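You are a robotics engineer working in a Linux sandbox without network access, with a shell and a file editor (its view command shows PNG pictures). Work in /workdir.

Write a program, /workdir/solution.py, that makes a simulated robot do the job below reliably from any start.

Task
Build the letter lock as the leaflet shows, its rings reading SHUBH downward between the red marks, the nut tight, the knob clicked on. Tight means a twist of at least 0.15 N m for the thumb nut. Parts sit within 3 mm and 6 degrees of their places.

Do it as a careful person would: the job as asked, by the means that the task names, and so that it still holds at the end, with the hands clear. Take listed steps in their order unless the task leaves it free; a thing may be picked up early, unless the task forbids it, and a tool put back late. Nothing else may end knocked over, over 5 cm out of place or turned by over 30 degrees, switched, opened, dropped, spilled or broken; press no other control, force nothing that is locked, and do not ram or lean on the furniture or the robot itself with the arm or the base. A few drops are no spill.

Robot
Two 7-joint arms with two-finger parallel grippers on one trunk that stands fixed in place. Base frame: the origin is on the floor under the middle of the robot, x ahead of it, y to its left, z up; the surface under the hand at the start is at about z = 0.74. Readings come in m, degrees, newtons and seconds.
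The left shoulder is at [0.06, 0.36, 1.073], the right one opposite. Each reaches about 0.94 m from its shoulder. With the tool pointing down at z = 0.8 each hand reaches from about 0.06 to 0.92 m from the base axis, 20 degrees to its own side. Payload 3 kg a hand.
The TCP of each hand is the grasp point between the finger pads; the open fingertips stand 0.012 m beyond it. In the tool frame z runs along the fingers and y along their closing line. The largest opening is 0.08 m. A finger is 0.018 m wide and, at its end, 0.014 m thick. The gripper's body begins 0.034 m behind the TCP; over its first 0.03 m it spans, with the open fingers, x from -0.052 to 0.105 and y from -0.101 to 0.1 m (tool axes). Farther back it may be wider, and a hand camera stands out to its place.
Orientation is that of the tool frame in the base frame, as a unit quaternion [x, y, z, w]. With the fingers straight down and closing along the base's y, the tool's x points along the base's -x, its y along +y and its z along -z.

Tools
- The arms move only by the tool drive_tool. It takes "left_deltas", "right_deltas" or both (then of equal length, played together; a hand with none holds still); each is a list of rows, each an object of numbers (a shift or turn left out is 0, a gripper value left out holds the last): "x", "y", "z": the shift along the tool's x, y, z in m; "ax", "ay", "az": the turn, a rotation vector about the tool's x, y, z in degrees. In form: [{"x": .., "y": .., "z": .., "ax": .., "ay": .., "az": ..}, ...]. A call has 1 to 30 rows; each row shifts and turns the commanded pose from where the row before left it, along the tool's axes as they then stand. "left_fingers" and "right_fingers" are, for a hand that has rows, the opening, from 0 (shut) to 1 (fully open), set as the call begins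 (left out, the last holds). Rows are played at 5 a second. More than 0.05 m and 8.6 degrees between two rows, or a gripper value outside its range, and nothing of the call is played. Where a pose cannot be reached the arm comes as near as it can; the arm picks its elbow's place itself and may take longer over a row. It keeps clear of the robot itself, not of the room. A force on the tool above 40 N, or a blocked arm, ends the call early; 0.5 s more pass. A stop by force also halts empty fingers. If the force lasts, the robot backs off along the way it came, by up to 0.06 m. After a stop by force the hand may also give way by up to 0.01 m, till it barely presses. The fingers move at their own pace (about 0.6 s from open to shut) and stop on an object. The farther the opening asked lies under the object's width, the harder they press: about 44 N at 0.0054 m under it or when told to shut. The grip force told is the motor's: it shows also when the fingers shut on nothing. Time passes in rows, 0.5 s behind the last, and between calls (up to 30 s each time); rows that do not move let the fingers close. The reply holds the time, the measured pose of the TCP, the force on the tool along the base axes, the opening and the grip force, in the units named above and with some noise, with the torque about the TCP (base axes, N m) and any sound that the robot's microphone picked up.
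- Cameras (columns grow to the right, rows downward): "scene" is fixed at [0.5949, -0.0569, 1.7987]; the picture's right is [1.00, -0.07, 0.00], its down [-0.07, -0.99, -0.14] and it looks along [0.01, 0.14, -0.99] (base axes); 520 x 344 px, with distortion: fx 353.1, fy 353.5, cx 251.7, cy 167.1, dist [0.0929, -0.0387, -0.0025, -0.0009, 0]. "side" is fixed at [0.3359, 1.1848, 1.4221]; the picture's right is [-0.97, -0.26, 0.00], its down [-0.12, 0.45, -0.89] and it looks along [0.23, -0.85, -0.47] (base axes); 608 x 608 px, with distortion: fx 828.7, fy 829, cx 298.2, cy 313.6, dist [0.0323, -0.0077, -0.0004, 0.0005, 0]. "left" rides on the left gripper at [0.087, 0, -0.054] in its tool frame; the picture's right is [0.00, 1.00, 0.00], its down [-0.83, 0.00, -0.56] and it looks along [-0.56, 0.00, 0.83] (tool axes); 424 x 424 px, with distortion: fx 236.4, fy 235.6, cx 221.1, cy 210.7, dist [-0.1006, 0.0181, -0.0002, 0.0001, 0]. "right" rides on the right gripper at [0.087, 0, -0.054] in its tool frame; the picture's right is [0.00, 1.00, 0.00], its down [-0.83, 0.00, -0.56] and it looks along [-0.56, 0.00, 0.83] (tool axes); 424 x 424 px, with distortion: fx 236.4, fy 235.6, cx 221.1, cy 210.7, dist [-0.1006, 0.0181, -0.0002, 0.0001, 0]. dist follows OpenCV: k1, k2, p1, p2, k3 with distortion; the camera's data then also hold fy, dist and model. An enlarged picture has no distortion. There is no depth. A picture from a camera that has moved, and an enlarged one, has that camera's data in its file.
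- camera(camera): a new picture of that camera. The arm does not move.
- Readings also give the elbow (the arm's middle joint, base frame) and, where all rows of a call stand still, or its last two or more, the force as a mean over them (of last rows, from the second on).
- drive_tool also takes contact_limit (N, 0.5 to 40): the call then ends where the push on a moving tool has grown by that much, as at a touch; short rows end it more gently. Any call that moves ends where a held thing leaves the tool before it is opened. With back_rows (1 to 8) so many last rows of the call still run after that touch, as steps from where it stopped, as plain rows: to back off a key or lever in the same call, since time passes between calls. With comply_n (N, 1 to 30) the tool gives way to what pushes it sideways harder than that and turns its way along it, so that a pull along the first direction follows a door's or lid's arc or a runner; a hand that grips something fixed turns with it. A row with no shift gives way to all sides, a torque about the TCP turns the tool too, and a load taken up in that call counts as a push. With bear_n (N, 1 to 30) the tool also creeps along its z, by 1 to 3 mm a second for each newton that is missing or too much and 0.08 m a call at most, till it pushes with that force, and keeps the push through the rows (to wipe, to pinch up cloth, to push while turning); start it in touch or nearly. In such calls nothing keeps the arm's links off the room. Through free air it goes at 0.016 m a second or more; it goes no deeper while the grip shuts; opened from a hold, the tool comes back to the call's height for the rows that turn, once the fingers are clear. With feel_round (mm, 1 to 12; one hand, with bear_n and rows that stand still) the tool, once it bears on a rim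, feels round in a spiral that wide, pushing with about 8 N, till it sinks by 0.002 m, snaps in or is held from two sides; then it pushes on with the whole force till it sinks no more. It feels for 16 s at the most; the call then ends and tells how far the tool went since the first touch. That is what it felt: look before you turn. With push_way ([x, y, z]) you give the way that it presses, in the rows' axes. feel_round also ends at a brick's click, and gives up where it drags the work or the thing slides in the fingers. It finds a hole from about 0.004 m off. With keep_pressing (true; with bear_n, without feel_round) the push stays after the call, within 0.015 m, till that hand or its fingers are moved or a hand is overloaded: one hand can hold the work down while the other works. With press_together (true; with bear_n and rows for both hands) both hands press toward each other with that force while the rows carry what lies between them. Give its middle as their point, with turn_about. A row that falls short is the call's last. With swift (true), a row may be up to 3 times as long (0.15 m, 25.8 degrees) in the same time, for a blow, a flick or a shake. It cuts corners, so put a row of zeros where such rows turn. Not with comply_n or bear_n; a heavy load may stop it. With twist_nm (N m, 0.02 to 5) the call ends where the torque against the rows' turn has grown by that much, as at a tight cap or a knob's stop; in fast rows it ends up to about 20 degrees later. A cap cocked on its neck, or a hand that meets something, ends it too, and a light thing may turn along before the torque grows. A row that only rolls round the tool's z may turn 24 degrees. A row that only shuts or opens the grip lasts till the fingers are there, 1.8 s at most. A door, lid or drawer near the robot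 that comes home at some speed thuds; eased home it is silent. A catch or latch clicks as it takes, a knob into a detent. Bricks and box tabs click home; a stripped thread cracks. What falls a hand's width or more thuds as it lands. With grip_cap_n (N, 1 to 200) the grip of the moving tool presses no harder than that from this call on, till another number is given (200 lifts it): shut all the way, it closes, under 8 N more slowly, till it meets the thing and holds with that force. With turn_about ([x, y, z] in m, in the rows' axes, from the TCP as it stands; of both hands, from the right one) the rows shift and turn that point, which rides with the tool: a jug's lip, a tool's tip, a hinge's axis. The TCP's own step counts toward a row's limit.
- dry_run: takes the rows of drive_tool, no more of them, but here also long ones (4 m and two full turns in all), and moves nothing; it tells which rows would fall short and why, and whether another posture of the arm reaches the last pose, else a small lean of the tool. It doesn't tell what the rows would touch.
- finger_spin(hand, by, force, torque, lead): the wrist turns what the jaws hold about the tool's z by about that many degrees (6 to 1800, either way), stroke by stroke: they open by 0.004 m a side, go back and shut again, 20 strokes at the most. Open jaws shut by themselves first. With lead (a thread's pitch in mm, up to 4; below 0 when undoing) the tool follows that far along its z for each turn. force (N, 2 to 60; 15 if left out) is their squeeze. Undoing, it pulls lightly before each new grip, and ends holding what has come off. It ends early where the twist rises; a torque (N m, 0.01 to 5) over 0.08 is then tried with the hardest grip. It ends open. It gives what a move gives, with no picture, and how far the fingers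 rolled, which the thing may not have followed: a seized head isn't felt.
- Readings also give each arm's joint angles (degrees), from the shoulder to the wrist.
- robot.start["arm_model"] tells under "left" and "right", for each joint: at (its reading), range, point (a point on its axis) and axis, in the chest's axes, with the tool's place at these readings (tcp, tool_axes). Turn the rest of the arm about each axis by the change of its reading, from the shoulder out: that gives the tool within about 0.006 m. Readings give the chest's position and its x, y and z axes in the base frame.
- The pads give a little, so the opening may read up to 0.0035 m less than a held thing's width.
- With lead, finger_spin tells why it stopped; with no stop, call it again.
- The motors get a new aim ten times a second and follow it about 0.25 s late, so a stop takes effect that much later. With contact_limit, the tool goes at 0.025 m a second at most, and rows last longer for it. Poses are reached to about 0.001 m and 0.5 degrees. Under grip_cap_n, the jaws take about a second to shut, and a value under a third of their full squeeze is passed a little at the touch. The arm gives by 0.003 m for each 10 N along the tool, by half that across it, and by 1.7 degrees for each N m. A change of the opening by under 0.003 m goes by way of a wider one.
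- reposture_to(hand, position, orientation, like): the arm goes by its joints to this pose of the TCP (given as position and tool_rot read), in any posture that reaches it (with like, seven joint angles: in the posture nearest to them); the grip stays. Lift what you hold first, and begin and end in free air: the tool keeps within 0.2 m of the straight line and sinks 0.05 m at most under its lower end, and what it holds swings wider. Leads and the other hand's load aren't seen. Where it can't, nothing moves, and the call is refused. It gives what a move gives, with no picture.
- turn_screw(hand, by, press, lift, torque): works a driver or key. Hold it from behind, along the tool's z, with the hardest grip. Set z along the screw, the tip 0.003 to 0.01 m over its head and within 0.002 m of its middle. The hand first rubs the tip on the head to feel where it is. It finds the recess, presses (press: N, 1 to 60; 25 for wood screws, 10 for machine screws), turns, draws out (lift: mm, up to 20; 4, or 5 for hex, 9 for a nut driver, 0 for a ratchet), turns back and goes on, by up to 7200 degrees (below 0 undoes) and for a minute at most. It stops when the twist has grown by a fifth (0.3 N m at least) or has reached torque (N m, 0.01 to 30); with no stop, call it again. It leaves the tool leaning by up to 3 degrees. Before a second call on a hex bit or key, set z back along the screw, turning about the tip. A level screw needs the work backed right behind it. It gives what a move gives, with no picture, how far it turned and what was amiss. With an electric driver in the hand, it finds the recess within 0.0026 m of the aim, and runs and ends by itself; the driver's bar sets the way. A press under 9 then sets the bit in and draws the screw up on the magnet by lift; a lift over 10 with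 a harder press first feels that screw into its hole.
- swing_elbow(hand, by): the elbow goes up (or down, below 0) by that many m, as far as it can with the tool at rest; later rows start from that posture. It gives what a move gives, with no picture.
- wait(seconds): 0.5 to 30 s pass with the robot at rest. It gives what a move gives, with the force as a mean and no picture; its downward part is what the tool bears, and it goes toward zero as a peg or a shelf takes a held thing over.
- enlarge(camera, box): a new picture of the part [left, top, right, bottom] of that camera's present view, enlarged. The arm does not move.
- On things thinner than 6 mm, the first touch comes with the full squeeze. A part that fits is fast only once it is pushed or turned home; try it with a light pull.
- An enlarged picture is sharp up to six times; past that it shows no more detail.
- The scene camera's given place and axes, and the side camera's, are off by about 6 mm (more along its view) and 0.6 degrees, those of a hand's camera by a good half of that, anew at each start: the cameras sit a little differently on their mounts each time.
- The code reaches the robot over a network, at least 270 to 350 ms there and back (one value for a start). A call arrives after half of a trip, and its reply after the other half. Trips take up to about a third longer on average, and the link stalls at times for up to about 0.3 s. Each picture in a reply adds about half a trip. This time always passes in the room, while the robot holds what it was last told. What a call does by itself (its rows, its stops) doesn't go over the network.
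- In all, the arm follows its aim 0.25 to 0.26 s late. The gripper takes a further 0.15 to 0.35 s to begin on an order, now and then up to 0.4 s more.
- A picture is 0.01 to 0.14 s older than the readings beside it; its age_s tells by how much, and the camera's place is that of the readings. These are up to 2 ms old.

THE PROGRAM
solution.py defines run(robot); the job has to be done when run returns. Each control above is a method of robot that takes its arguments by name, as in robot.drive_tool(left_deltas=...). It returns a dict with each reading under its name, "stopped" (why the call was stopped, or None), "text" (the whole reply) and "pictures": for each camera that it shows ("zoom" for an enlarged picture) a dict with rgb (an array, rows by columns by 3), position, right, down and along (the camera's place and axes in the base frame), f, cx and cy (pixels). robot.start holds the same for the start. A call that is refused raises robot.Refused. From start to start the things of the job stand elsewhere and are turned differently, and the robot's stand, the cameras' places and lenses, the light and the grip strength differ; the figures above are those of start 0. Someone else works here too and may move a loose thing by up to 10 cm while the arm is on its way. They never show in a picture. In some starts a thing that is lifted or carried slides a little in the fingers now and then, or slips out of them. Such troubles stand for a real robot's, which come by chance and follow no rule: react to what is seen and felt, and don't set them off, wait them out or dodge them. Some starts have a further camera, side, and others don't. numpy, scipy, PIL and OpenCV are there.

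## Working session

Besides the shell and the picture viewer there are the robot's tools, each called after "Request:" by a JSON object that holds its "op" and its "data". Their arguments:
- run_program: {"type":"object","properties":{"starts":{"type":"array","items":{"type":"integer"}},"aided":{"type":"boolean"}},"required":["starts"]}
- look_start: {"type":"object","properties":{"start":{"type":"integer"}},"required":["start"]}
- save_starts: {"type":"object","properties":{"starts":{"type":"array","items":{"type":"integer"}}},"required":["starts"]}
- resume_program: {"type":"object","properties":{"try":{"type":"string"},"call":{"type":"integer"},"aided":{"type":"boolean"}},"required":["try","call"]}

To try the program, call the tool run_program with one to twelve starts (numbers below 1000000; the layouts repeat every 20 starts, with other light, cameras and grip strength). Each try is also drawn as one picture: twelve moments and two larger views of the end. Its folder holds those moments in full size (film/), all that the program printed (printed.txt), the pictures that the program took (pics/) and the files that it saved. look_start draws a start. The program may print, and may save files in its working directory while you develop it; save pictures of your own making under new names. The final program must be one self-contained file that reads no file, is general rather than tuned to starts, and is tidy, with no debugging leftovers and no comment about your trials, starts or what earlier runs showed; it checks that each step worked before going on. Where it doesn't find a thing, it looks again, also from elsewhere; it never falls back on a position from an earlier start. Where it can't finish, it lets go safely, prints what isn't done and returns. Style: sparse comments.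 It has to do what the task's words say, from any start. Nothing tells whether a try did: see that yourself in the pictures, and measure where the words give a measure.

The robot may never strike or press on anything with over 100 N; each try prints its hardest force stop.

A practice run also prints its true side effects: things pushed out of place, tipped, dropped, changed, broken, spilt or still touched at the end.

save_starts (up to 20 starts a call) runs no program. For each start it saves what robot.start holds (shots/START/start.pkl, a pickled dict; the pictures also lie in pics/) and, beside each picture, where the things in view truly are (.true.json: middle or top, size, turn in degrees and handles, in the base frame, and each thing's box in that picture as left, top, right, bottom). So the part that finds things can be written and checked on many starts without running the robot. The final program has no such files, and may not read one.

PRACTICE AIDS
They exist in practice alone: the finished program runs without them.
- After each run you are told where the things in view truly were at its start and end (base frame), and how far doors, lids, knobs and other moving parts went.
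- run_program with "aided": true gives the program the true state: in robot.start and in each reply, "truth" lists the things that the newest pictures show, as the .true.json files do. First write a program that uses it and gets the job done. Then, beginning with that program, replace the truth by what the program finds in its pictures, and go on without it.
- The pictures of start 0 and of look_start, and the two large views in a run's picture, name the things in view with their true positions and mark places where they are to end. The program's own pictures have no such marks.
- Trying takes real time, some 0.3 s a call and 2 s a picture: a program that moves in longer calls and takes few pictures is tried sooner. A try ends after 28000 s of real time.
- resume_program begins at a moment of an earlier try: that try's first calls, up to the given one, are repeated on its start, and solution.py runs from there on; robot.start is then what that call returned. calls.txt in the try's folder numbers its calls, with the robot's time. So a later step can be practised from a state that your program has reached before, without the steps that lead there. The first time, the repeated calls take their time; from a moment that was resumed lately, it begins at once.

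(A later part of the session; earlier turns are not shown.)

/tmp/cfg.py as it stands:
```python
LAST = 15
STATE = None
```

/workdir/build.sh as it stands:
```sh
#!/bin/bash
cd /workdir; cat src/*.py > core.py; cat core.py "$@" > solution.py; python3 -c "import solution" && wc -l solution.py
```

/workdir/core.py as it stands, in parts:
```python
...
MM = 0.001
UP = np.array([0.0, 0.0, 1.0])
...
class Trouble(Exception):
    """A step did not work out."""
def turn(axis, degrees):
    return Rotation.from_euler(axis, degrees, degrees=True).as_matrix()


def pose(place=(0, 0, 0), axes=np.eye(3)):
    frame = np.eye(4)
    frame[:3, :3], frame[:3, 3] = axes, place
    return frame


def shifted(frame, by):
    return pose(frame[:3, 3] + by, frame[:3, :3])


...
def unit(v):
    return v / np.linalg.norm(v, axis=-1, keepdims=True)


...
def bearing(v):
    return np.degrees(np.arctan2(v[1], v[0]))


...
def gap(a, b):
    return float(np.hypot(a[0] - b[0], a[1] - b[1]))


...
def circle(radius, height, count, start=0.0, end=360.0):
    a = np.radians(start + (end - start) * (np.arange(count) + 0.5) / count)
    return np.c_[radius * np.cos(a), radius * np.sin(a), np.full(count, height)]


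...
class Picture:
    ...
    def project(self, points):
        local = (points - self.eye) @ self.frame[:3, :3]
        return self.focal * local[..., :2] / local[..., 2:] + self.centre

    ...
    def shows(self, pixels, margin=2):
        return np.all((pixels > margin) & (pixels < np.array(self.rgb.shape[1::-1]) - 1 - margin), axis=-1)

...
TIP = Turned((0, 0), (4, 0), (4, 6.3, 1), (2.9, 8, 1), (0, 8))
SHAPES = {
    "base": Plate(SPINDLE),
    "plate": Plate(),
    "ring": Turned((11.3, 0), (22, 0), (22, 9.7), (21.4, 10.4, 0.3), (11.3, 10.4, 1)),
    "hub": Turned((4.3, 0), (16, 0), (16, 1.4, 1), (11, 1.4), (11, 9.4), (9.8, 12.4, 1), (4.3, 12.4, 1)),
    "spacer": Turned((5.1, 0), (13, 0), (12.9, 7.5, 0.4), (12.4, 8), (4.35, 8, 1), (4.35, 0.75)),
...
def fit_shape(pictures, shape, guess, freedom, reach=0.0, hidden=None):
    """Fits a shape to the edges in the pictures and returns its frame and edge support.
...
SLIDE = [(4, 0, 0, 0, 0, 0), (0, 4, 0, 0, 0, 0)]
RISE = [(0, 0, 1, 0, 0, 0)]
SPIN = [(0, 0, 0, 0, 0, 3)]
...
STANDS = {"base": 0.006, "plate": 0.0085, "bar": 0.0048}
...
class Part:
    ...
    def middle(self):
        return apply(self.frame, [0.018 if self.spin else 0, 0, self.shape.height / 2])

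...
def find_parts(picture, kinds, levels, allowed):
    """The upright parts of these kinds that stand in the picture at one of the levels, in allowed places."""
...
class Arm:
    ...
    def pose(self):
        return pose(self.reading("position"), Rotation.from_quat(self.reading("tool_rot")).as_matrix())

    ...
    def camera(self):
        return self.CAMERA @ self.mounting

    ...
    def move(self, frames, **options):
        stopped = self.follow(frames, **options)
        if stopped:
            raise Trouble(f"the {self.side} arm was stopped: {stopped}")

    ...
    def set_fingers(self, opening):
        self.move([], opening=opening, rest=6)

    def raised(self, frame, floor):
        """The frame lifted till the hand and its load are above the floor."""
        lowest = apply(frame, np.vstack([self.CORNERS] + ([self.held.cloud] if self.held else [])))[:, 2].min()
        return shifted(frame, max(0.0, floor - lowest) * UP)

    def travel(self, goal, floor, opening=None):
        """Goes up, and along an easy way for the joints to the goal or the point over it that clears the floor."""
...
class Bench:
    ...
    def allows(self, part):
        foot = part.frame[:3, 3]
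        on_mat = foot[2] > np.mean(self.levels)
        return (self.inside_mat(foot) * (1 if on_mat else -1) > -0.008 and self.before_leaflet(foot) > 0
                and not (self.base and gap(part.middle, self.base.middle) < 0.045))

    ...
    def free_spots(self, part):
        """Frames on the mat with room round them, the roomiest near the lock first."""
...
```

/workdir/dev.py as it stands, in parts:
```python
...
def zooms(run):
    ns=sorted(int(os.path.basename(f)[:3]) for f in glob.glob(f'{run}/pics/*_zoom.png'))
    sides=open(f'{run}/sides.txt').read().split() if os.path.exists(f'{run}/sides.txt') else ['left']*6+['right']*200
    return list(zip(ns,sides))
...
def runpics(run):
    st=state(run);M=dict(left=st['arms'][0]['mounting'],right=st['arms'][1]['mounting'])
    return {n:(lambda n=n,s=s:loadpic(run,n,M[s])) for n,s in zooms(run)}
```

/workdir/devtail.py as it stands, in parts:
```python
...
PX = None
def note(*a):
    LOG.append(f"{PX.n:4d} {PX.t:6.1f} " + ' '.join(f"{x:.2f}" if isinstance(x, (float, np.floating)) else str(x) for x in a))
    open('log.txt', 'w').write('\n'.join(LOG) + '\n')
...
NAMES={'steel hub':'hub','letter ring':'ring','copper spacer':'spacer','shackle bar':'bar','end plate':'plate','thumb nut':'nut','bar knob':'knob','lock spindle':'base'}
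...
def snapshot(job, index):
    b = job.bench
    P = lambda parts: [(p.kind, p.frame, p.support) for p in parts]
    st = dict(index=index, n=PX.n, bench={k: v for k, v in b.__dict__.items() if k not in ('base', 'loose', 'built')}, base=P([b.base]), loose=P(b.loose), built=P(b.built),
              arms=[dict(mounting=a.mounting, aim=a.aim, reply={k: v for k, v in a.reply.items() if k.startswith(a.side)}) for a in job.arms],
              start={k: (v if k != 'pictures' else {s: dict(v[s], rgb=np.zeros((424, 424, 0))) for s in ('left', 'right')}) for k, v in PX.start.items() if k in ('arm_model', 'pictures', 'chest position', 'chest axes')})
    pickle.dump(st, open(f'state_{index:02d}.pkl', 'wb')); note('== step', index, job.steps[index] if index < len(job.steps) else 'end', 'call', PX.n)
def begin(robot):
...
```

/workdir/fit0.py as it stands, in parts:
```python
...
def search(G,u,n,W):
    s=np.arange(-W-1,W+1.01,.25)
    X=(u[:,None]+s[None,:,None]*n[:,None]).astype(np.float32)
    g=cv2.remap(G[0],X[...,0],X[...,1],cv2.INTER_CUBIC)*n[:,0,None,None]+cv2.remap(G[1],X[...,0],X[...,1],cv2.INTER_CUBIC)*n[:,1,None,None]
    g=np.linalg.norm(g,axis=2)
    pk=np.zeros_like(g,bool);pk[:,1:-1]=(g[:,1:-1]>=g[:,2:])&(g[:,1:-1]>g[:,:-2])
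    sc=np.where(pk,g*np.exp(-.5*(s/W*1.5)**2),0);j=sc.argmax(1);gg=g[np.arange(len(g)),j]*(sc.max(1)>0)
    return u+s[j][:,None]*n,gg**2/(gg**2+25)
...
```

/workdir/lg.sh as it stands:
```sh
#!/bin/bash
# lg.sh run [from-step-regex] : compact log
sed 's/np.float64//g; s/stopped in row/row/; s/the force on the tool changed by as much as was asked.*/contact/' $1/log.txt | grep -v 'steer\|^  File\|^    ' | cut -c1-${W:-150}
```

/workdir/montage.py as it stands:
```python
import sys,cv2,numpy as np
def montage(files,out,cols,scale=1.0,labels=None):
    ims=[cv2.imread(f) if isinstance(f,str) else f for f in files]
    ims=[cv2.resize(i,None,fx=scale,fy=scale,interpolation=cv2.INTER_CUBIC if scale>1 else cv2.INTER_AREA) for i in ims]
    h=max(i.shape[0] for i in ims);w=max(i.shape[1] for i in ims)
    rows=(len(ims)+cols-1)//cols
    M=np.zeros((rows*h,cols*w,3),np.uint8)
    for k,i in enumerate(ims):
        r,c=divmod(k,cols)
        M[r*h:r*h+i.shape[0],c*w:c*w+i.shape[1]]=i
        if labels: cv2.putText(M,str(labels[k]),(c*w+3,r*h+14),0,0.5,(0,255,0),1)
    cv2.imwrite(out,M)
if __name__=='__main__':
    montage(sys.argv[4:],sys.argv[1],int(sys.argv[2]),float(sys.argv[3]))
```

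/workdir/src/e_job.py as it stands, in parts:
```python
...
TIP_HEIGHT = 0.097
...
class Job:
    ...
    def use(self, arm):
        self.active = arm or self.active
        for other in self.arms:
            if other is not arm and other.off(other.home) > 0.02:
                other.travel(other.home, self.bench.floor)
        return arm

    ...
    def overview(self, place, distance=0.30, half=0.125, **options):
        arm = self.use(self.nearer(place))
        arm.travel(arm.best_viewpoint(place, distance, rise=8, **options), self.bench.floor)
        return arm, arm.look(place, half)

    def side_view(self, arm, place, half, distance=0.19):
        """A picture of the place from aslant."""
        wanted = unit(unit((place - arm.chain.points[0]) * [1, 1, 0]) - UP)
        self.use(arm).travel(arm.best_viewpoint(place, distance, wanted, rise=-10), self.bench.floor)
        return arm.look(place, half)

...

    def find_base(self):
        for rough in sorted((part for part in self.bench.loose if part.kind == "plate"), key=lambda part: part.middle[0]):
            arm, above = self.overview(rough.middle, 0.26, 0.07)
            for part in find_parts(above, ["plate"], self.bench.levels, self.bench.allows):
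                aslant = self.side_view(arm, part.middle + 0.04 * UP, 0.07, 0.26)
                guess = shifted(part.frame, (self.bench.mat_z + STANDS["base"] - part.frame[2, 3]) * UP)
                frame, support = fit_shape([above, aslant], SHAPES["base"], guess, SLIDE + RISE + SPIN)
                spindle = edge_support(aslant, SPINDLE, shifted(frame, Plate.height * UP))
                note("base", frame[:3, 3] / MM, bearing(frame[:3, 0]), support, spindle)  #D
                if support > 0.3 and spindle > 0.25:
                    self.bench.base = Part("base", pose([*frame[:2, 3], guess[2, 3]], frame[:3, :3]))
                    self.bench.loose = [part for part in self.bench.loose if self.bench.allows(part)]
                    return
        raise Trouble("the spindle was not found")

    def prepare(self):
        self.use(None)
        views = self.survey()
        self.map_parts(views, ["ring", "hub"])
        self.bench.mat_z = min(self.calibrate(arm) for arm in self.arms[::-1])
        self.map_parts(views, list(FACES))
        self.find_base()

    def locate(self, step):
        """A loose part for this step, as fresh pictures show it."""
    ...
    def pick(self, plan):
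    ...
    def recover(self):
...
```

```bash
cd /workdir; for s in 6 9; do W=260 ./lg.sh runs/012_start$s | sed -n '/step 13/,$p' | grep -v 'contact$'; done; for s in 4 5 7; do W=200 ./lg.sh runs/012_start$s | sed -n '/step 14/,$p' | grep -i 'sound\|pull\|seated\|lower'; done
```

```text
 515 1194.4 == step 13 nut call 515
 520 1210.9 examine nut [ 784.2 -227.1  758.8] 0.57
 523 1215.5 pick nut right 35.00 0 [-0.3 -0.   0.6] 0.54
 528 1226.0 grip 28.60 44.4 [-0.5  0.3  0.1]
 532 1232.8 hold [0.2 0.  0. ] 0.40 28.60 TRUE fwd -0.3 side 0.3 up -0.1 tilt 0
 532 1232.8 tip [-0.1  0.5  0. ] 0.54
 538 1242.5 lower [-0.3  0.1 -0.1] [ 0.3 -1.  -1.8]
 539 1285.4 spin [678.7  14.1 871.3] 45.20 [ 0. -0. -0.] 600.00
 540 1328.6 spin [679.2  13.7 869.2] 45.00 [0. 0. 0.] 600.00
 541 1382.2 spin [678.8  13.6 867.8] 44.60 [0. 0. 0.] 600.00
   [542 finger_spin] the twist at the wrist rose to the torque asked for 
 542 1432.9 spin [679.2  13.5 866.6] 45.10 [-0. -0.  0.] 432.00
 547 1440.9 seated [ 1.1 -0.   0. ] 0.52
 547 1440.9 == step 14 knob call 547
 551 1451.4 examine knob [ 766.7 -302.9  757.6] 0.76
 554 1458.3 pick knob right 70.00 0 [-0.3 -0.4  0.3] 0.82
 559 1468.5 grip 16.20 44.3 [ 0.   0.9 -0.4]
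 563 1475.2 hold [ 0.4 -0.4  0. ] 0.51 16.20 TRUE fwd 0.1 side -0.1 up -0.4 tilt 0
 563 1475.2 tip [ 0.5 -0.1  0. ] 0.55
 570 1488.9 lower [ 0.  -0.2 -1.5] [ 0.1 -0.1  0.1]
 571 1490.8 click [ 0.  -0.5  1.2] [-0.9 -0.1  0.2] ['time_s: 1490.8', 'heard: snap'] ['stopped', 'text', 'time_s', 'heard', 'row 6 (right hand)', 'truth', 'pictures']
 572 1492.8 click [ 0.  -0.6  1.2] [0.8 0.  0.5] ['time_s: 1492.8'] ['stopped', 'text', 'time_s', 'row 6 (right hand)', 'truth', 'pictures']
 573 1494.2 click [ 0.1 -0.5  1.2] [ 0.1 -0.1 -0.2] ['time_s: 1494.2'] ['stopped', 'text', 'time_s', 'row 3 (right hand)', 'truth', 'pictures']
 574 1495.7 click [ 0.1 -0.6  1.2] [ 0.1  0.3 -0.7] ['time_s: 1495.7'] ['stopped', 'text', 'time_s', 'row 3 (right hand)', 'truth', 'pictures']
 575 1497.2 click [ 0.1 -0.5  1.2] [-0.7  0.  -0.1] ['time_s: 1497.2'] ['stopped', 'text', 'time_s', 'row 4 (right hand)', 'truth', 'pictures']
 576 1498.6 click [ 0.1 -0.5  1.2] [-0.5 -0.4  0.3] ['time_s: 1498.6'] ['stopped', 'text', 'time_s', 'row 3 (right hand)', 'truth', 'pictures']
 577 1500.5 click [ 0.  -0.4  1.2] [ 0.2  0.2 -0.1] ['time_s: 1500.5'] ['stopped', 'text', 'time_s', 'row 5 (right hand)', 'truth', 'pictures']
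 578 1502.1 pull [ 0.  -0.6  1.2] [ 0.2 -0.7 -0.6]
 583 1509.8 seated [1.2 0.9 0. ] 0.76
 583 1509.8 == step 15 end call 583
 500 1175.8 == step 13 nut call 500
 505 1192.3 examine nut [ 749.1 -212.4  758.7] 0.54
 508 1198.4 pick nut right -35.00 0 [0.4 0.1 0.2] 0.59
 513 1208.8 grip 28.60 27.7 [-0.3  0.1 -0.7]
 517 1215.3 hold [0.5 0.1 0. ] 0.50 28.60 TRUE fwd 0.2 side -0.5 up -0.3 tilt 0
 517 1215.3 tip [ 0.6 -0.2  0. ] 0.63
 523 1226.2 lower [ 0.3 -0.2 -0.1] [-1.7 -0.1  0.8]
 524 1266.7 spin [629.3  13.2 870.8] 44.60 [ 0. -0.  0.] 600.00
 525 1317.7 spin [629.2  13.2 868.6] 44.60 [ 0. -0.  0.] 600.00
 526 1360.0 spin [629.9  12.7 865.6] 44.50 [ 0.1 -0.   0. ] 600.00
   [527 finger_spin] the twist at the wrist rose to the torque asked for 
 527 1414.3 spin [629.4  13.3 863.6] 44.60 [-0. -0.  0.] 414.00
 532 1422.7 seated [0.6 0.5 0. ] 0.59
 532 1422.7 == step 14 knob call 532
 536 1432.7 examine knob [ 734.8 -291.6  757.5] 0.71
 539 1439.6 pick knob right -70.00 15 [-0.3  0.  -0.4] 0.79
 544 1450.1 grip 15.70 28.1 [ 0.6  0.6 -0.2]
 548 1457.2 hold [0.6 0.4 0. ] 0.62 15.70 TRUE fwd -0.5 side 0.5 up 0.3 tilt 0
 548 1457.2 tip [0.3 1.  0. ] 0.57
 555 1472.1 lower [ 0.2 -0.5 -1.4] [-0.3 -0.1 -0.8]
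 556 1473.8 click [ 0.  -0.3  1.2] [-0.4  0.6  0.2] ['time_s: 1473.8', 'heard: snap'] ['stopped', 'text', 'time_s', 'heard', 'row 4 (right hand)', 'truth', 'pictures']
 557 1475.7 click [-0.1 -0.3  1.2] [0.8 0.2 0. ] ['time_s: 1475.7'] ['stopped', 'text', 'time_s', 'row 5 (right hand)', 'truth', 'pictures']
 558 1477.6 click [-0.1 -0.3  1.2] [0.7 1.1 0.2] ['time_s: 1477.6'] ['stopped', 'text', 'time_s', 'row 5 (right hand)', 'truth', 'pictures']
 559 1479.7 click [ 0.  -0.3  1.2] [0.7 0.6 1.3] ['time_s: 1479.7'] ['stopped', 'text', 'time_s', 'row 6 (right hand)', 'truth', 'pictures']
 560 1481.4 click [ 0.  -0.3  1.2] [ 0.7 -0.4  1. ] ['time_s: 1481.4'] ['stopped', 'text', 'time_s', 'row 4 (right hand)', 'truth', 'pictures']
 561 1483.1 click [ 0.  -0.3  1.2] [-0.5  0.4 -0.5] ['time_s: 1483.1'] ['stopped', 'text', 'time_s', 'row 4 (right hand)', 'truth', 'pictures']
 562 1485.1 click [ 0.  -0.3  1.2] [-0.1  0.4 -0.2] ['time_s: 1485.1'] ['stopped', 'text', 'time_s', 'row 6 (right hand)', 'truth', 'pictures']
 563 1486.6 pull [0.1 0.2 1.2] [-0.4  0.3  0.3]
 568 1496.3 seated [1.1 0.3 0. ] 0.76
 568 1496.3 == step 15 end call 568
 590 1563.6 lower [ 0.3  0.2 -0.9] [-0.4  0.  -0.3]
 598 1578.8 pull [0.3 0.2 1.2] [ 0.6 -0.4  0.1]
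 603 1590.4 seated [0.1 0.8 0. ] 0.76
 582 1569.4 lower [-1.  -0.1 -1.7] [ 0.  -1.1  0.8]
 590 1586.3 pull [ 0.1 -0.   1.3] [ 0.5  0.5 -1.8]
 595 1595.7 seated [0.7 0.1 0. ] 0.81
 564 1490.0 lower [ 0.7  0.7 -2.1] [-0.2 -0.8  0.2]
 572 1504.9 pull [0.9 0.3 0.8] [0.1 0.8 0.4]
 577 1513.1 seated [1.5 0.7 0. ] 0.71
```

```bash
cd /workdir && for s in 2 3 4 5 6 7 9; do echo "-- $s"; W=120 ./lg.sh runs/012_start$s | grep 'hold\|SLID' | awk '{print}' | python3 -c "
import sys,re
out=[]
for l in sys.stdin:
    m=re.search(r'TRUE fwd (\S+) side (\S+) up (\S+) tilt (\S+)',l)
    if m:
        f,s,u,t=map(float,m.groups())
        if max(abs(f),abs(s),abs(u))>1.5 or t>1: print(l.rstrip())
    elif 'SLID' in l: print(l.rstrip())
"; done; W=200 ./lg.sh runs/012_start10; ./lg.sh runs/012_start2 | sed -n '/step 12/,$p' | head -30
```

```text
-- 2
-- 3
-- 4
  72  174.1 hold [ 1.2 -0.3  0. ] 0.70 19.80 TRUE fwd -0.2 side -1.6 up 0.1 tilt 0
 260  635.3 hold [-0.9 -1.3  0. ] 0.65 42.30 TRUE fwd 2.1 side 0.0 up -0.2 tilt 0
 458 1086.1 SLID [ 1.   0.5 -5.8] [0.5 0.  0. ] 0.50
-- 5
 463 1120.1 SLID [-0.3 -0.2  0.8] [0.6 0.1 0. ] 0.61
 544 1306.7 hold [ 0.  -0.7  0. ] 0.34 29.00 TRUE fwd 2.2 side -0.2 up 1.2 tilt 0
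 544 1306.7 SLID [ 0.  -0.6  0.7] [-1.7 -0.8 -0. ] 0.47
-- 6
 462 1082.0 SLID [ 0.6  0.2 -2.5] [-0.3  0.  -0. ] 0.55
-- 7
 527 1233.5 SLID [-0.2 -1.8  1.4] [ 0.2 -0.3  0. ] 0.47
-- 9
 484 1145.6 hold [ 0.4 -1.3  0. ] 0.28 27.80 TRUE fwd -0.8 side 0.6 up 1.8 tilt 0
 484 1145.6 SLID [-0.1 -0.1  1.8] [ 0.1 -0.   0. ] 0.65
  23   51.9 map [('hub', 0.82), ('hub', 0.83), ('hub', 0.84), ('hub', 0.84), ('hub', 0.87), ('ring', 0.72), ('ring', 0.74), ('ring', 0.79), ('ring', 0.8), ('ring', 0.82)]
  35   83.6 cal right [-1.2  0.1  4.1] [-0.1  0.1 -0.2] [ 574.3 -242.9  758.5] 0.67
  48  113.2 cal left [-1.3  0.7  2.2] [-0.5 -0.1  0. ] [573.5 231.6 758.1] 0.89
  48  113.2 map [('bar', 0.57), ('hub', 0.83), ('hub', 0.84), ('hub', 0.84), ('hub', 0.86), ('hub', 0.89), ('knob', 0.57), ('nut', 0.78), ('plate', 0.74), ('plate', 0.93), ('ring', 0.75), ('ring', 0.8
  53  141.6 base [628.6  63.4 763.4] -90.12 0.48 0.22
  57  152.6 base [733.4 218.7 766.7] 74.41 0.15 0.04
  57  152.6 Traceback (most recent call last):
<run_path>.Trouble: the spindle was not found

 454 1073.5 == step 12 plate call 454
 459 1089.5 examine plate [733.8 218.6 767.1] 0.79
 462 1096.7 pick plate left -89.86 0 [-0.4  0.1  0.3] 0.75
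 467 1107.2 grip 27.50 44.8 [ 0.8 -0.1  0.1]
   [470 drive_tool] row 7 (left hand): the held thing left the tool; the commanded pose is now the measured one 
 470 1113.2 TROUBLE the left arm was stopped: row 7 (left hand): the held thing left the tool; the commanded pose is now the measured one
 475 1122.9 seated [ 1.  -1.5  0. ] 0.09
 498 1170.9 map [('knob', 0.61), ('nut', 0.79), ('spacer', 0.54)]
 520 1235.6 map [('knob', 0.63), ('nut', 0.78), ('spacer', 0.55)]
 520 1235.6 TROUBLE no plate was found
 524 1257.6 seated [2.8 2.  0. ] 0.09
 546 1309.4 map [('knob', 0.65), ('nut', 0.78), ('spacer', 0.57)]
 568 1372.2 map [('knob', 0.62), ('nut', 0.8), ('spacer', 0.56)]
 568 1372.2 TROUBLE no plate was found
 572 1394.5 seated [ 0.4 -0.2  0. ] 0.04
 596 1448.8 map [('knob', 0.63), ('nut', 0.8), ('spacer', 0.57)]
 618 1510.4 map [('knob', 0.62), ('nut', 0.78), ('spacer', 0.56)]
 618 1510.4 TROUBLE no plate was found
 621 1531.3 seated [2.6 1.9 0. ] 0.09
 644 1584.2 map [('knob', 0.64), ('nut', 0.79), ('spacer', 0.56)]
 666 1650.1 map [('knob', 0.62), ('nut', 0.79), ('spacer', 0.58)]
 666 1650.1 TROUBLE no plate was found
 670 1674.9 seated [2.3 1.9 0. ] 0.10
 692 1726.8 map [('knob', 0.65), ('nut', 0.79), ('spacer', 0.57)]
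 714 1790.2 map [('knob', 0.62), ('nut', 0.79), ('spacer', 0.55)]
 714 1790.2 TROUBLE no plate was found
 714 1790.2 Traceback (most recent call last):
<run_path>.Trouble: the plate could not be fitted
```

```bash
cd /workdir; sed -n 465,476p runs/012_start2/calls.txt | cut -c1-200; ls runs/012_start2/pics | sed -n '/^47[0-9]/,/^50/p' | grep png | tr '\n' ' '; ls runs/012_start2/film
```

```text
465 1103.2 s drive_tool
466 1104.7 s drive_tool
467 1107.2 s drive_tool
468 1109.2 s drive_tool
469 1110.9 s drive_tool
470 1113.2 s drive_tool
471 1115.7 s drive_tool
472 1118.1 s drive_tool
473 1119.2 s drive_tool
474 1122.9 s drive_tool
475 1123.3 s enlarge
476 1126.8 s drive_tool
471_zoom.png 474_zoom.png 476_zoom.png 479_zoom.png 488_zoom.png 00_0s.png
01_44s.png
02_112s.png
03_186s.png
04_299s.png
05_414s.png
06_645s.png
07_887s.png
08_1103s.png
09_1294s.png
10_1609s.png
11_1791s.png
```

```bash
cd /workdir && ls runs/012_start2/pics | grep png | tr '\n' ' ' | cut -c1-3000; ls runs/012_start2 | tail -30 | tr '\n' ' '
```

```text
000_left.png 000_right.png 000_scene.png 000_side.png 005_zoom.png 008_zoom.png 010_zoom.png 013_zoom.png 017_zoom.png 020_zoom.png 022_zoom.png 025_zoom.png 027_zoom.png 030_zoom.png 033_zoom.png 035_zoom.png 038_zoom.png 040_zoom.png 043_zoom.png 045_zoom.png 048_zoom.png 052_zoom.png 054_zoom.png 057_zoom.png 059_zoom.png 062_zoom.png 064_zoom.png 067_zoom.png 071_zoom.png 073_zoom.png 076_zoom.png 079_zoom.png 090_zoom.png 113_zoom.png 117_zoom.png 120_zoom.png 123_zoom.png 133_zoom.png 148_zoom.png 151_zoom.png 153_zoom.png 157_zoom.png 167_zoom.png 188_zoom.png 191_zoom.png 194_zoom.png 197_zoom.png 207_zoom.png 221_zoom.png 225_zoom.png 227_zoom.png 230_zoom.png 240_zoom.png 259_zoom.png 262_zoom.png 265_zoom.png 268_zoom.png 277_zoom.png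 291_zoom.png 296_zoom.png 298_zoom.png 301_zoom.png 311_zoom.png 330_zoom.png 334_zoom.png 336_zoom.png 339_zoom.png 350_zoom.png 364_zoom.png 367_zoom.png 369_zoom.png 372_zoom.png 382_zoom.png 400_zoom.png 403_zoom.png 405_zoom.png 409_zoom.png 418_zoom.png 432_zoom.png 436_zoom.png 438_zoom.png 443_zoom.png 452_zoom.png 471_zoom.png 474_zoom.png 476_zoom.png 479_zoom.png 488_zoom.png 505_zoom.png 508_zoom.png 510_zoom.png 513_zoom.png 527_zoom.png 530_zoom.png 532_zoom.png 534_zoom.png 536_zoom.png 540_zoom.png 542_zoom.png 544_zoom.png 547_zoom.png 549_zoom.png 551_zoom.png 554_zoom.png 556_zoom.png 558_zoom.png 560_zoom.png 563_zoom.png 565_zoom.png 567_zoom.png 570_zoom.png 572_zoom.png 574_zoom.png 578_zoom.png 581_zoom.png 583_zoom.png 585_zoom.png 587_zoom.png 590_zoom.png 593_zoom.png 595_zoom.png 597_zoom.png 599_zoom.png 601_zoom.png 604_zoom.png 606_zoom.png 608_zoom.png 610_zoom.png 613_zoom.png 615_zoom.png 617_zoom.png 620_zoom.png 622_zoom.png 624_zoom.png 628_zoom.png 631_zoom.png 633_zoom.png 636_zoom.png 638_zoom.png 642_zoom.png 644_zoom.png 647_zoom.png 649_zoom.png 651_zoom.png 653_zoom.png 656_zoom.png 658_zoom.png 660_zoom.png 662_zoom.png 665_zoom.png 667_zoom.png 669_zoom.png 671_zoom.png 673_zoom.png 675_zoom.png 679_zoom.png 683_zoom.png 685_zoom.png 687_zoom.png 689_zoom.png 692_zoom.png 694_zoom.png 696_zoom.png 698_zoom.png 700_zoom.png 702_zoom.png 706_zoom.png 708_zoom.png 710_zoom.png 712_zoom.png 715_zoom.png 717_zoom.png 719_zoom.png 721_zoom.png 723_zoom.png 725_zoom.png 729_zoom.png 732_zoom.png 734_zoom.png 736_zoom.png 739_zoom.png 742_zoom.png 744_zoom.png 746_zoom.png 748_zoom.png 750_zoom.png 752_zoom.png 755_zoom.png 757_zoom.png 759_zoom.png 761_zoom.png 764_zoom.png 766_zoom.png 768_zoom.png 770_zoom.png 772_zoom.png 775_zoom.png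 
fit_0459.pkl fit_0459_036.jpg fit_0475.pkl fit_0475_037.jpg fit_0524.pkl fit_0524_038.jpg fit_0572.pkl fit_0572_039.jpg fit_0621.pkl fit_0621_040.jpg fit_0670.pkl fit_0670_041.jpg log.txt pics printed.txt sides.txt solution.py state_00.pkl state_01.pkl state_02.pkl state_03.pkl state_04.pkl state_05.pkl state_06.pkl state_07.pkl state_08.pkl state_09.pkl state_10.pkl state_11.pkl state_12.pkl 
```

View /workdir/runs/012_start2/film.png

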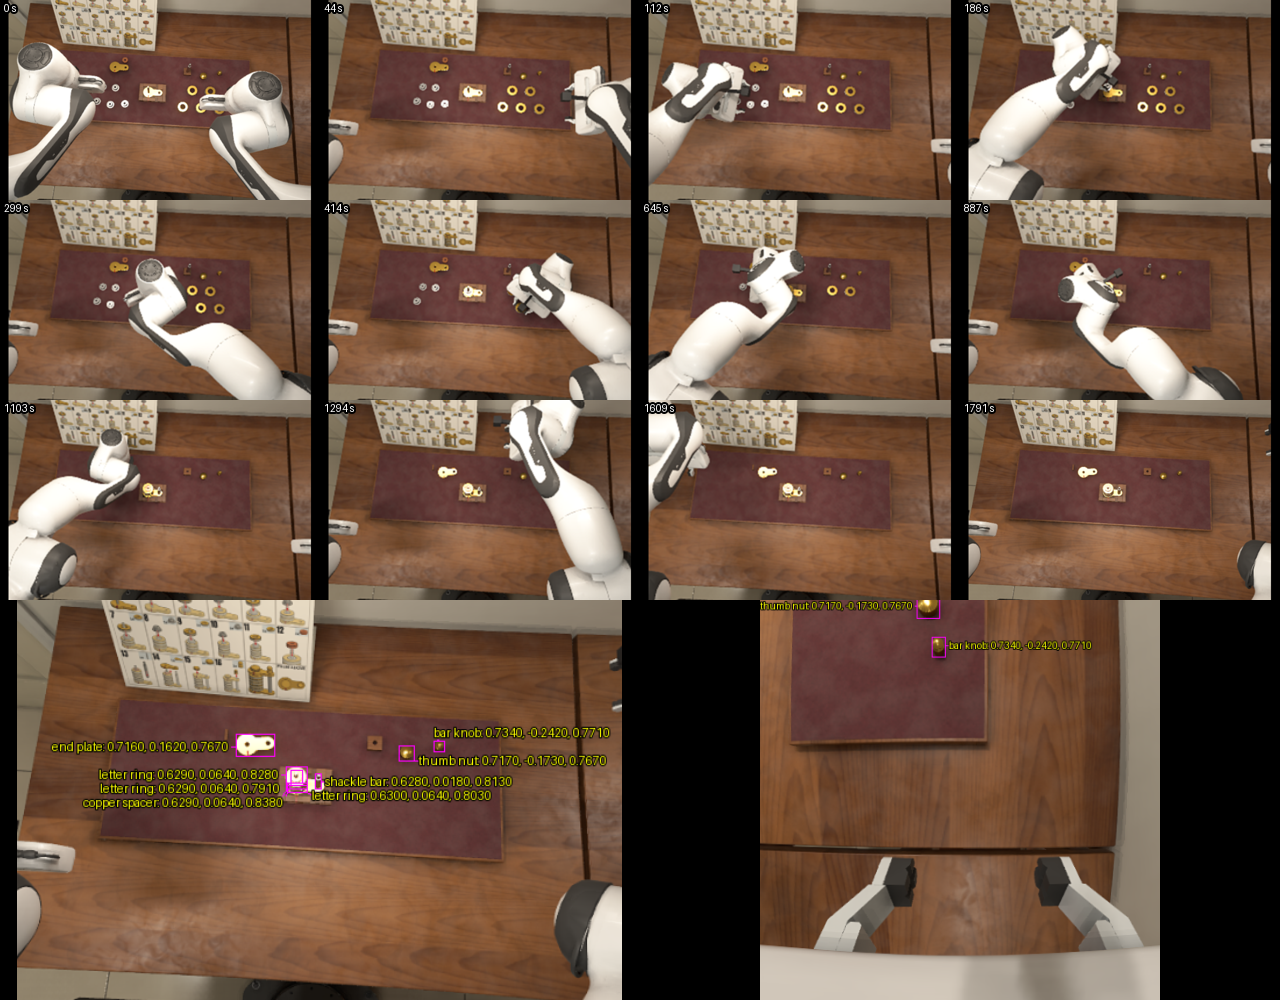

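```bash
cd /workdir && python3 - <<'P'
from dev import *
run='runs/012_start2'
R=runpics(run)
t=np.array([.716,.162,.767])
ims=[]
for n in sorted(R):
    if 505<=n<=575:
        p=R[n]()
        px=p.project(t)
        if p.shows(px,40):
            s=int(0.07*p.focal/np.linalg.norm(p.eye-t))
            x,y=px.astype(int)
            c=p.rgb[max(0,y-s):y+s,max(0,x-s):x+s,::-1]
            ims.append(cv2.resize(c,(400,400)));print(n,p.eye)
cv2.imwrite('v/m.png',np.hstack(ims[:4]))
P
```

```text
508 [0.74 0.22 1.07]
510 [0.61 0.23 0.95]
513 [0.74 0.27 0.86]
534 [0.78 0.25 1.1 ]
558 [0.78 0.25 1.1 ]
```

View /workdir/v/m.png

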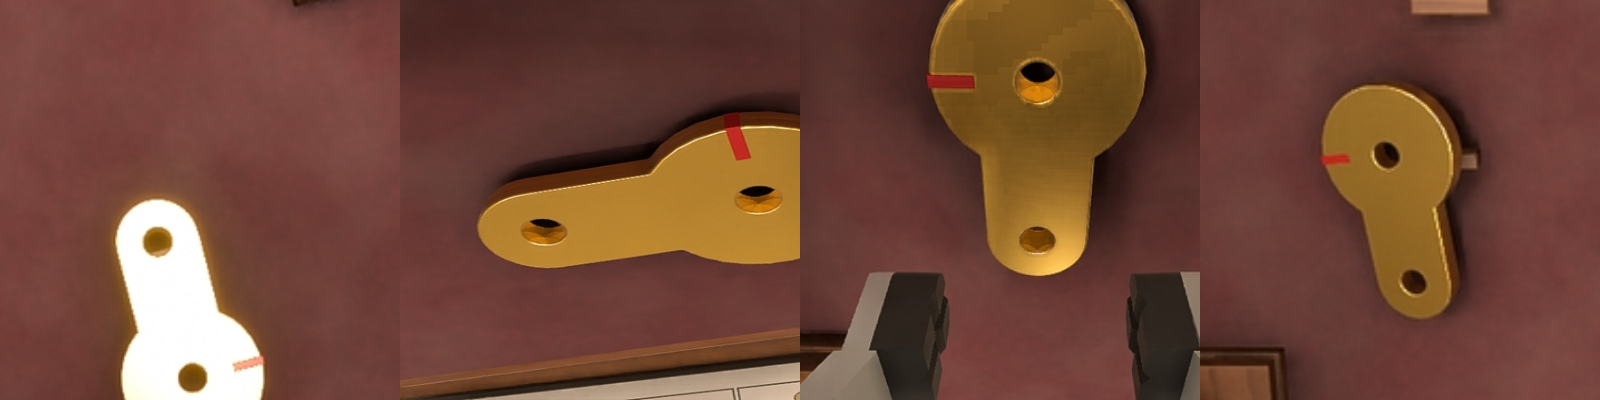

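```bash
cd /workdir && for r in runs/0*_start*; do [ -f $r/log.txt ] && grep -B8 'drive_tool.*left the tool' $r/log.txt | grep 'grip\|left the tool' | grep -v TROUBLE | cut -c1-70 | sed "s|^|$r |"; done; python3 - <<'P'
from dev import *
run='runs/012_start10'
ns=[n for n,s in zooms(run)]
print(ns[-6:])
ims=[cv2.resize(cv2.imread(f'{run}/pics/{n:03d}_zoom.png'),(500,500)) for n in ns[-4:-2]]
cv2.imwrite('v/m.png',np.hstack(ims))
P
grep -h ' base ' runs/01*/log.txt
```

```text
runs/009_start3  399  919.9 grip 43.60 39.1 [-0.1  0.1 -1. ]
runs/009_start3    [401 drive_tool] stopped in row 4 (right hand): the held thing left
runs/010_start3  329  781.9 grip 42.10 39.0 [-0.5  0.6  0. ]
runs/010_start3    [330 drive_tool] stopped in row 6 (right hand): the held thing left
runs/010_start3  348  821.0 grip 42.80 39.2 [ 0.5 -0.5  0.1]
runs/010_start3    [350 drive_tool] stopped in row 4 (right hand): the held thing left
runs/012_start2  467 1107.2 grip 27.50 44.8 [ 0.8 -0.1  0.1]
runs/012_start2    [470 drive_tool] stopped in row 7 (left hand): the held thing left 
runs/012_start3  108  267.1 grip 43.50 38.7 [0.  0.3 0.5]
runs/012_start3    [110 drive_tool] stopped in row 4 (right hand): the held thing left
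runs/012_start3  396  931.0 grip 43.10 38.9 [ 0.3 -0.9  0.1]
runs/012_start3    [399 drive_tool] stopped in row 7 (right hand): the held thing left
runs/012_start9  135  341.2 grip 20.40 28.6 [-0.8  0.3 -0.4]
runs/012_start9    [137 drive_tool] stopped in row 1 (left hand): the held thing left 
[60, 62, 65, 69, 71, 74]
  57  146.3 base [729.  -37.2 764.3] -90.43 0.33 0.28
  59  146.2 base [628.8  13.8 763.4] -89.62 0.46 0.38
  57  139.3 base [679.3  12.9 764. ] -89.98 0.60 0.60
  53  141.6 base [628.6  63.4 763.4] -90.12 0.48 0.22
  57  152.6 base [733.4 218.7 766.7] 74.41 0.15 0.04
  55  147.2 base [629.1  63.4 763.6] -89.93 0.63 0.50
  58  150.2 base [628.7  13.6 763.6] -89.67 0.45 0.33
  56  142.0 base [679.3 112.9 763.9] -90.01 0.57 0.52
  61  156.7 base [679.2 -37.5 764. ] -90.18 0.63 0.53
  57  143.9 base [679.4  12.5 764.7] -90.33 0.62 0.63
  55  142.9 base [628.2  12.5 764.3] -89.62 0.45 0.33
  55  144.8 base [629.3  13.6 764.1] -90.39 0.47 0.28
```

View /workdir/v/m.png

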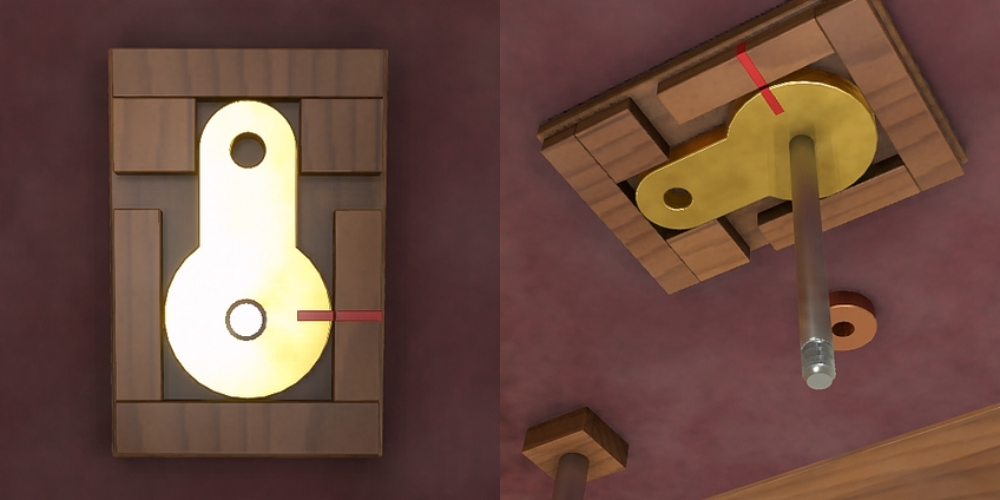

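```bash
cd /workdir && python3 -c "
import json
t=json.load(open('shots/0/pics/000_scene.true.json'))
print(type(t)); x=t if isinstance(t,list) else t[list(t)[0]]
for a in x:
    if a['name'] in('copper spacer','end plate'): print(a)
" 2>&1 | cut -c1-900; cat t_plan.py
```

```text
Traceback (most recent call last):
  File "<string>", line 5, in <module>
    for a in x:
             ^
TypeError: 'float' object is not iterable
<class 'dict'>
from dev import *
import core,json
core.note=lambda *a:None
class R: pass
for s in map(int,sys.argv[1:]):
    r=R();r.start=pickle.load(open(f'shots/{s}/start.pkl','rb'));j=Job(r);b=j.bench
    T=json.load(open(f'shots/{s}/pics/000_scene.true.json'))['things'];P=[]
    for t in T:
        k=NAMES[t['name']];f=pose(np.r_[t['centre'][:2],t['foot_top_z'][0]+.0005*(t['foot_top_z'][0]>.75)],turn('z',t['yaw']))
        if k in('base','plate'): f=f@pose([-.018,0,0])
        P.append(Part(k,f))
    b.base=[p for p in P if p.kind=='base'][0];b.loose=[p for p in P if p.kind!='base']
    b.mat=pose(np.r_[b.base.middle[:2]+[.02,.003],0]);b.mat_half=np.array([.153,.423]);out=[];t0=time.time()
    for st in j.steps:
        seat=b.base.frame@st.seat
        p=min([p for p in b.loose if p.kind==st.kind],key=lambda part: part.middle[0] + 0.3 * abs(part.middle[1]))
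        pl=j.plan(p,seat,st.leans,st.kind in('ring','plate'));txt=''
        if not pl:
            try: pl=j.plan_relay(p,seat,st)
            except Trouble as e: out.append(f'{st} FAIL');b.loose.remove(p);continue
            txt=f'[relay {pl.arm.side[0]}{pl.lean} {pl.cost:.1f}]';p.frame=pl.goal;pl=j.plan(p,seat,st.leans,st.kind in('ring','plate'))
        res=wrap(bearing(pl.goal[:3,0])-bearing(seat[:3,0]))
        out.append(f"{st.kind[:2]}{txt}:{pl.arm.side[0]}{pl.lean},{wrap(pl.yaw+bearing(p.frame[:3,0])):.0f}>{wrap(pl.yaw+bearing(pl.goal[:3,0])):.0f}"+(f"({res:.0f})" if st.letter else '')+f" {pl.cost:.1f}")
        b.loose.remove(p);b.built.append(Part(st.kind,pl.goal))
        if p.kind in Bench.HOLDERS: b.holders[p.kind]=apply(p.frame,Bench.HOLDERS[p.kind])
    print(s,round(time.time()-t0),' | '.join(out))
```

```bash
cd /workdir && python3 -c "
import json
t=json.load(open('shots/0/pics/000_scene.true.json'))
for a in t['things']:
    if a['name'] in('copper spacer','end plate','shackle bar'): print(a)
" 2>&1 | cut -c1-700
```

```text
{'name': 'copper spacer', 'centre': [0.464, 0.38, 0.744], 'size': [0.026, 0.025, 0.008], 'yaw': 6.0, 'tilt': 180, 'foot_top_z': [0.74, 0.748], 'box': [195, 76, 200, 85]}
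{'name': 'shackle bar', 'centre': [0.734, -0.052, 0.811], 'size': [0.013, 0.013, 0.096], 'yaw': -90.0, 'tilt': 0, 'foot_top_z': [0.762, 0.859], 'box': [296, 210, 304, 215]}
{'name': 'end plate', 'centre': [0.734, 0.25, 0.771], 'size': [0.084, 0.048, 0.008], 'yaw': -90.0, 'tilt': 0, 'foot_top_z': [0.767, 0.775], 'box': [281, 98, 297, 126]}
```

```bash
cd /workdir && python3 - <<'P'
s=open('src/e_job.py').read()
s=s.replace('''    def side_view(self, arm, place, half, distance=0.19):
        """A picture of the place from aslant."""
        wanted = unit(unit((place - arm.chain.points[0]) * [1, 1, 0]) - UP)
''','''    def side_view(self, arm, place, half, distance=0.19, round_by=0):
        """A picture of the place from aslant."""
        wanted = unit(turn("z", round_by) @ unit((place - arm.chain.points[0]) * [1, 1, 0]) - UP)
''')
old=s[s.index('    def find_base(self):'):s.index('    def prepare(self):')]
new='''    def find_base(self):
        plates = sorted((part for part in self.bench.loose if part.kind == "plate"), key=lambda part: part.middle[0])
        for round_by, rough in ((round_by, rough) for round_by in (0, 60, -60) for rough in plates):
            arm, above = self.overview(rough.middle, 0.26, 0.07)
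            for part in find_parts(above, ["plate"], self.bench.levels, self.bench.allows):
                aslant = self.side_view(arm, part.middle + 0.04 * UP, 0.07, 0.26, round_by)
                guess = shifted(part.frame, (self.bench.mat_z + STANDS["base"] - part.frame[2, 3]) * UP)
                frame, support = fit_shape([above, aslant], SHAPES["base"], guess, SLIDE + RISE + SPIN)
                tip = fit_shape([aslant], TIP, shifted(frame, (TIP_HEIGHT - TIP.height) * UP), SLIDE, reach=0.002)[1]
                note("base", frame[:3, 3] / MM, bearing(frame[:3, 0]), support, tip)  #D
                if support > 0.28 and tip > 0.3:
                    self.bench.base = Part("base", pose([*frame[:2, 3], guess[2, 3]], frame[:3, :3]))
                    self.bench.loose = [part for part in self.bench.loose if self.bench.allows(part)]
                    return
        raise Trouble("the spindle was not found")

'''
s=s.replace(old,new)
open('src/e_job.py','w').write(s)
P
cat > droptail.py <<'P'
def dump(pic): return {k: v for k, v in pic.__dict__.items() if k not in ('gx', 'gy', 'grain')}
def run(robot):
    job, first = begin(robot)
    rng = np.random.default_rng(int(robot.start['left_position'][0]*1e4))
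    try:
        job.prepare(); snapshot(job, 0); b = job.bench
        for n, (kind, lean, extra) in enumerate([('bar',0,0),('knob',15,0),('ring',40,0),('hub',40,0),('nut',0,0),('plate',0,0),('ring',0,80),('hub',0,80),('ring',0,110),('hub',0,110),('spacer',0,100),('ring',40,-1),('hub',40,-1)]):
            try:
                step = next(s for s in job.steps if s.kind == kind); part = job.locate(step)
                spots = b.free_spots(part); plan = None
                for spot in spots:
                    plan = job.plan(part, spot, (lean,), False)
                    if plan: break
                if not plan: note('noplan', kind); continue
                job.pick(plan); arm = plan.arm
                goal = plan.goal
                if extra < 0:
                    other = min((p for p in b.loose if p.kind == kind), key=lambda p: gap(p.middle, part.middle), default=b.base)
                    goal = pose(other.frame[:3, 3] + np.r_[rng.normal(0, .012, 2), 0], part.frame[:3, :3])
                arm.travel(goal @ np.linalg.inv(arm.held.frame), b.floor)
                if extra > 0:
                    t = arm.aim @ pose(axes=turn('y', extra)); arm.move([arm.raised(t, b.mat_z + .1)], rest=2)
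                drop = arm.pose @ arm.held.frame
                arm.set_fingers(arm.opening + .012); arm.held = None; heard = arm.reply.get('heard')
                if extra > 0: arm.move([arm.raised(arm.aim @ pose(axes=turn('y', -extra)), b.floor)])
                job.use(None); PX.wait(seconds=3)
                T = [t for t in PX.camera(camera='scene')['truth'] if NAMES.get(t['name']) == kind]
                T = [t for t in T if all(np.linalg.norm(np.array(t['centre']) - p.middle) > .004 for p in b.loose if p.kind == kind) and all(np.linalg.norm(np.array(t['centre']) - c) > .004 for c in DONE)]
                if not T: note('lost', kind); continue
                t = min(T, key=lambda t: gap(t['centre'], drop[:3, 3])); c = np.array(t['centre']); DONE.append(c)
                note('drop', kind, extra, drop[:3, 3] / MM, '->', c / MM, 'tilt', t['tilt'], 'yaw', t['yaw'], heard)
                a, above = job.overview(c + np.r_[rng.normal(0, .03, 2), 0])
                pics = [above] + [job.side_view(a, c, part.size + .02, .19, r) for r in (-50, 50)]
                pickle.dump(dict(kind=kind, truth=t, pics=[dump(p) for p in pics], loose=[(p.kind, p.frame) for p in b.loose]), open(f'drop_{n:02d}.pkl', 'wb'))
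                b.holders[n] = c + circle(part.size, 0.008, 20)
            except Trouble as e:
                note('TROUBLE', e); job.recover()
    except Exception as e:
        import traceback; note(traceback.format_exc()); print(repr(e))
DONE = []
P
printf 'LAST=0\nSTATE=None\n' > /tmp/cfg.py; ./build.sh /tmp/cfg.py devtail.py droptail.py
```

```text
1270 solution.py
```

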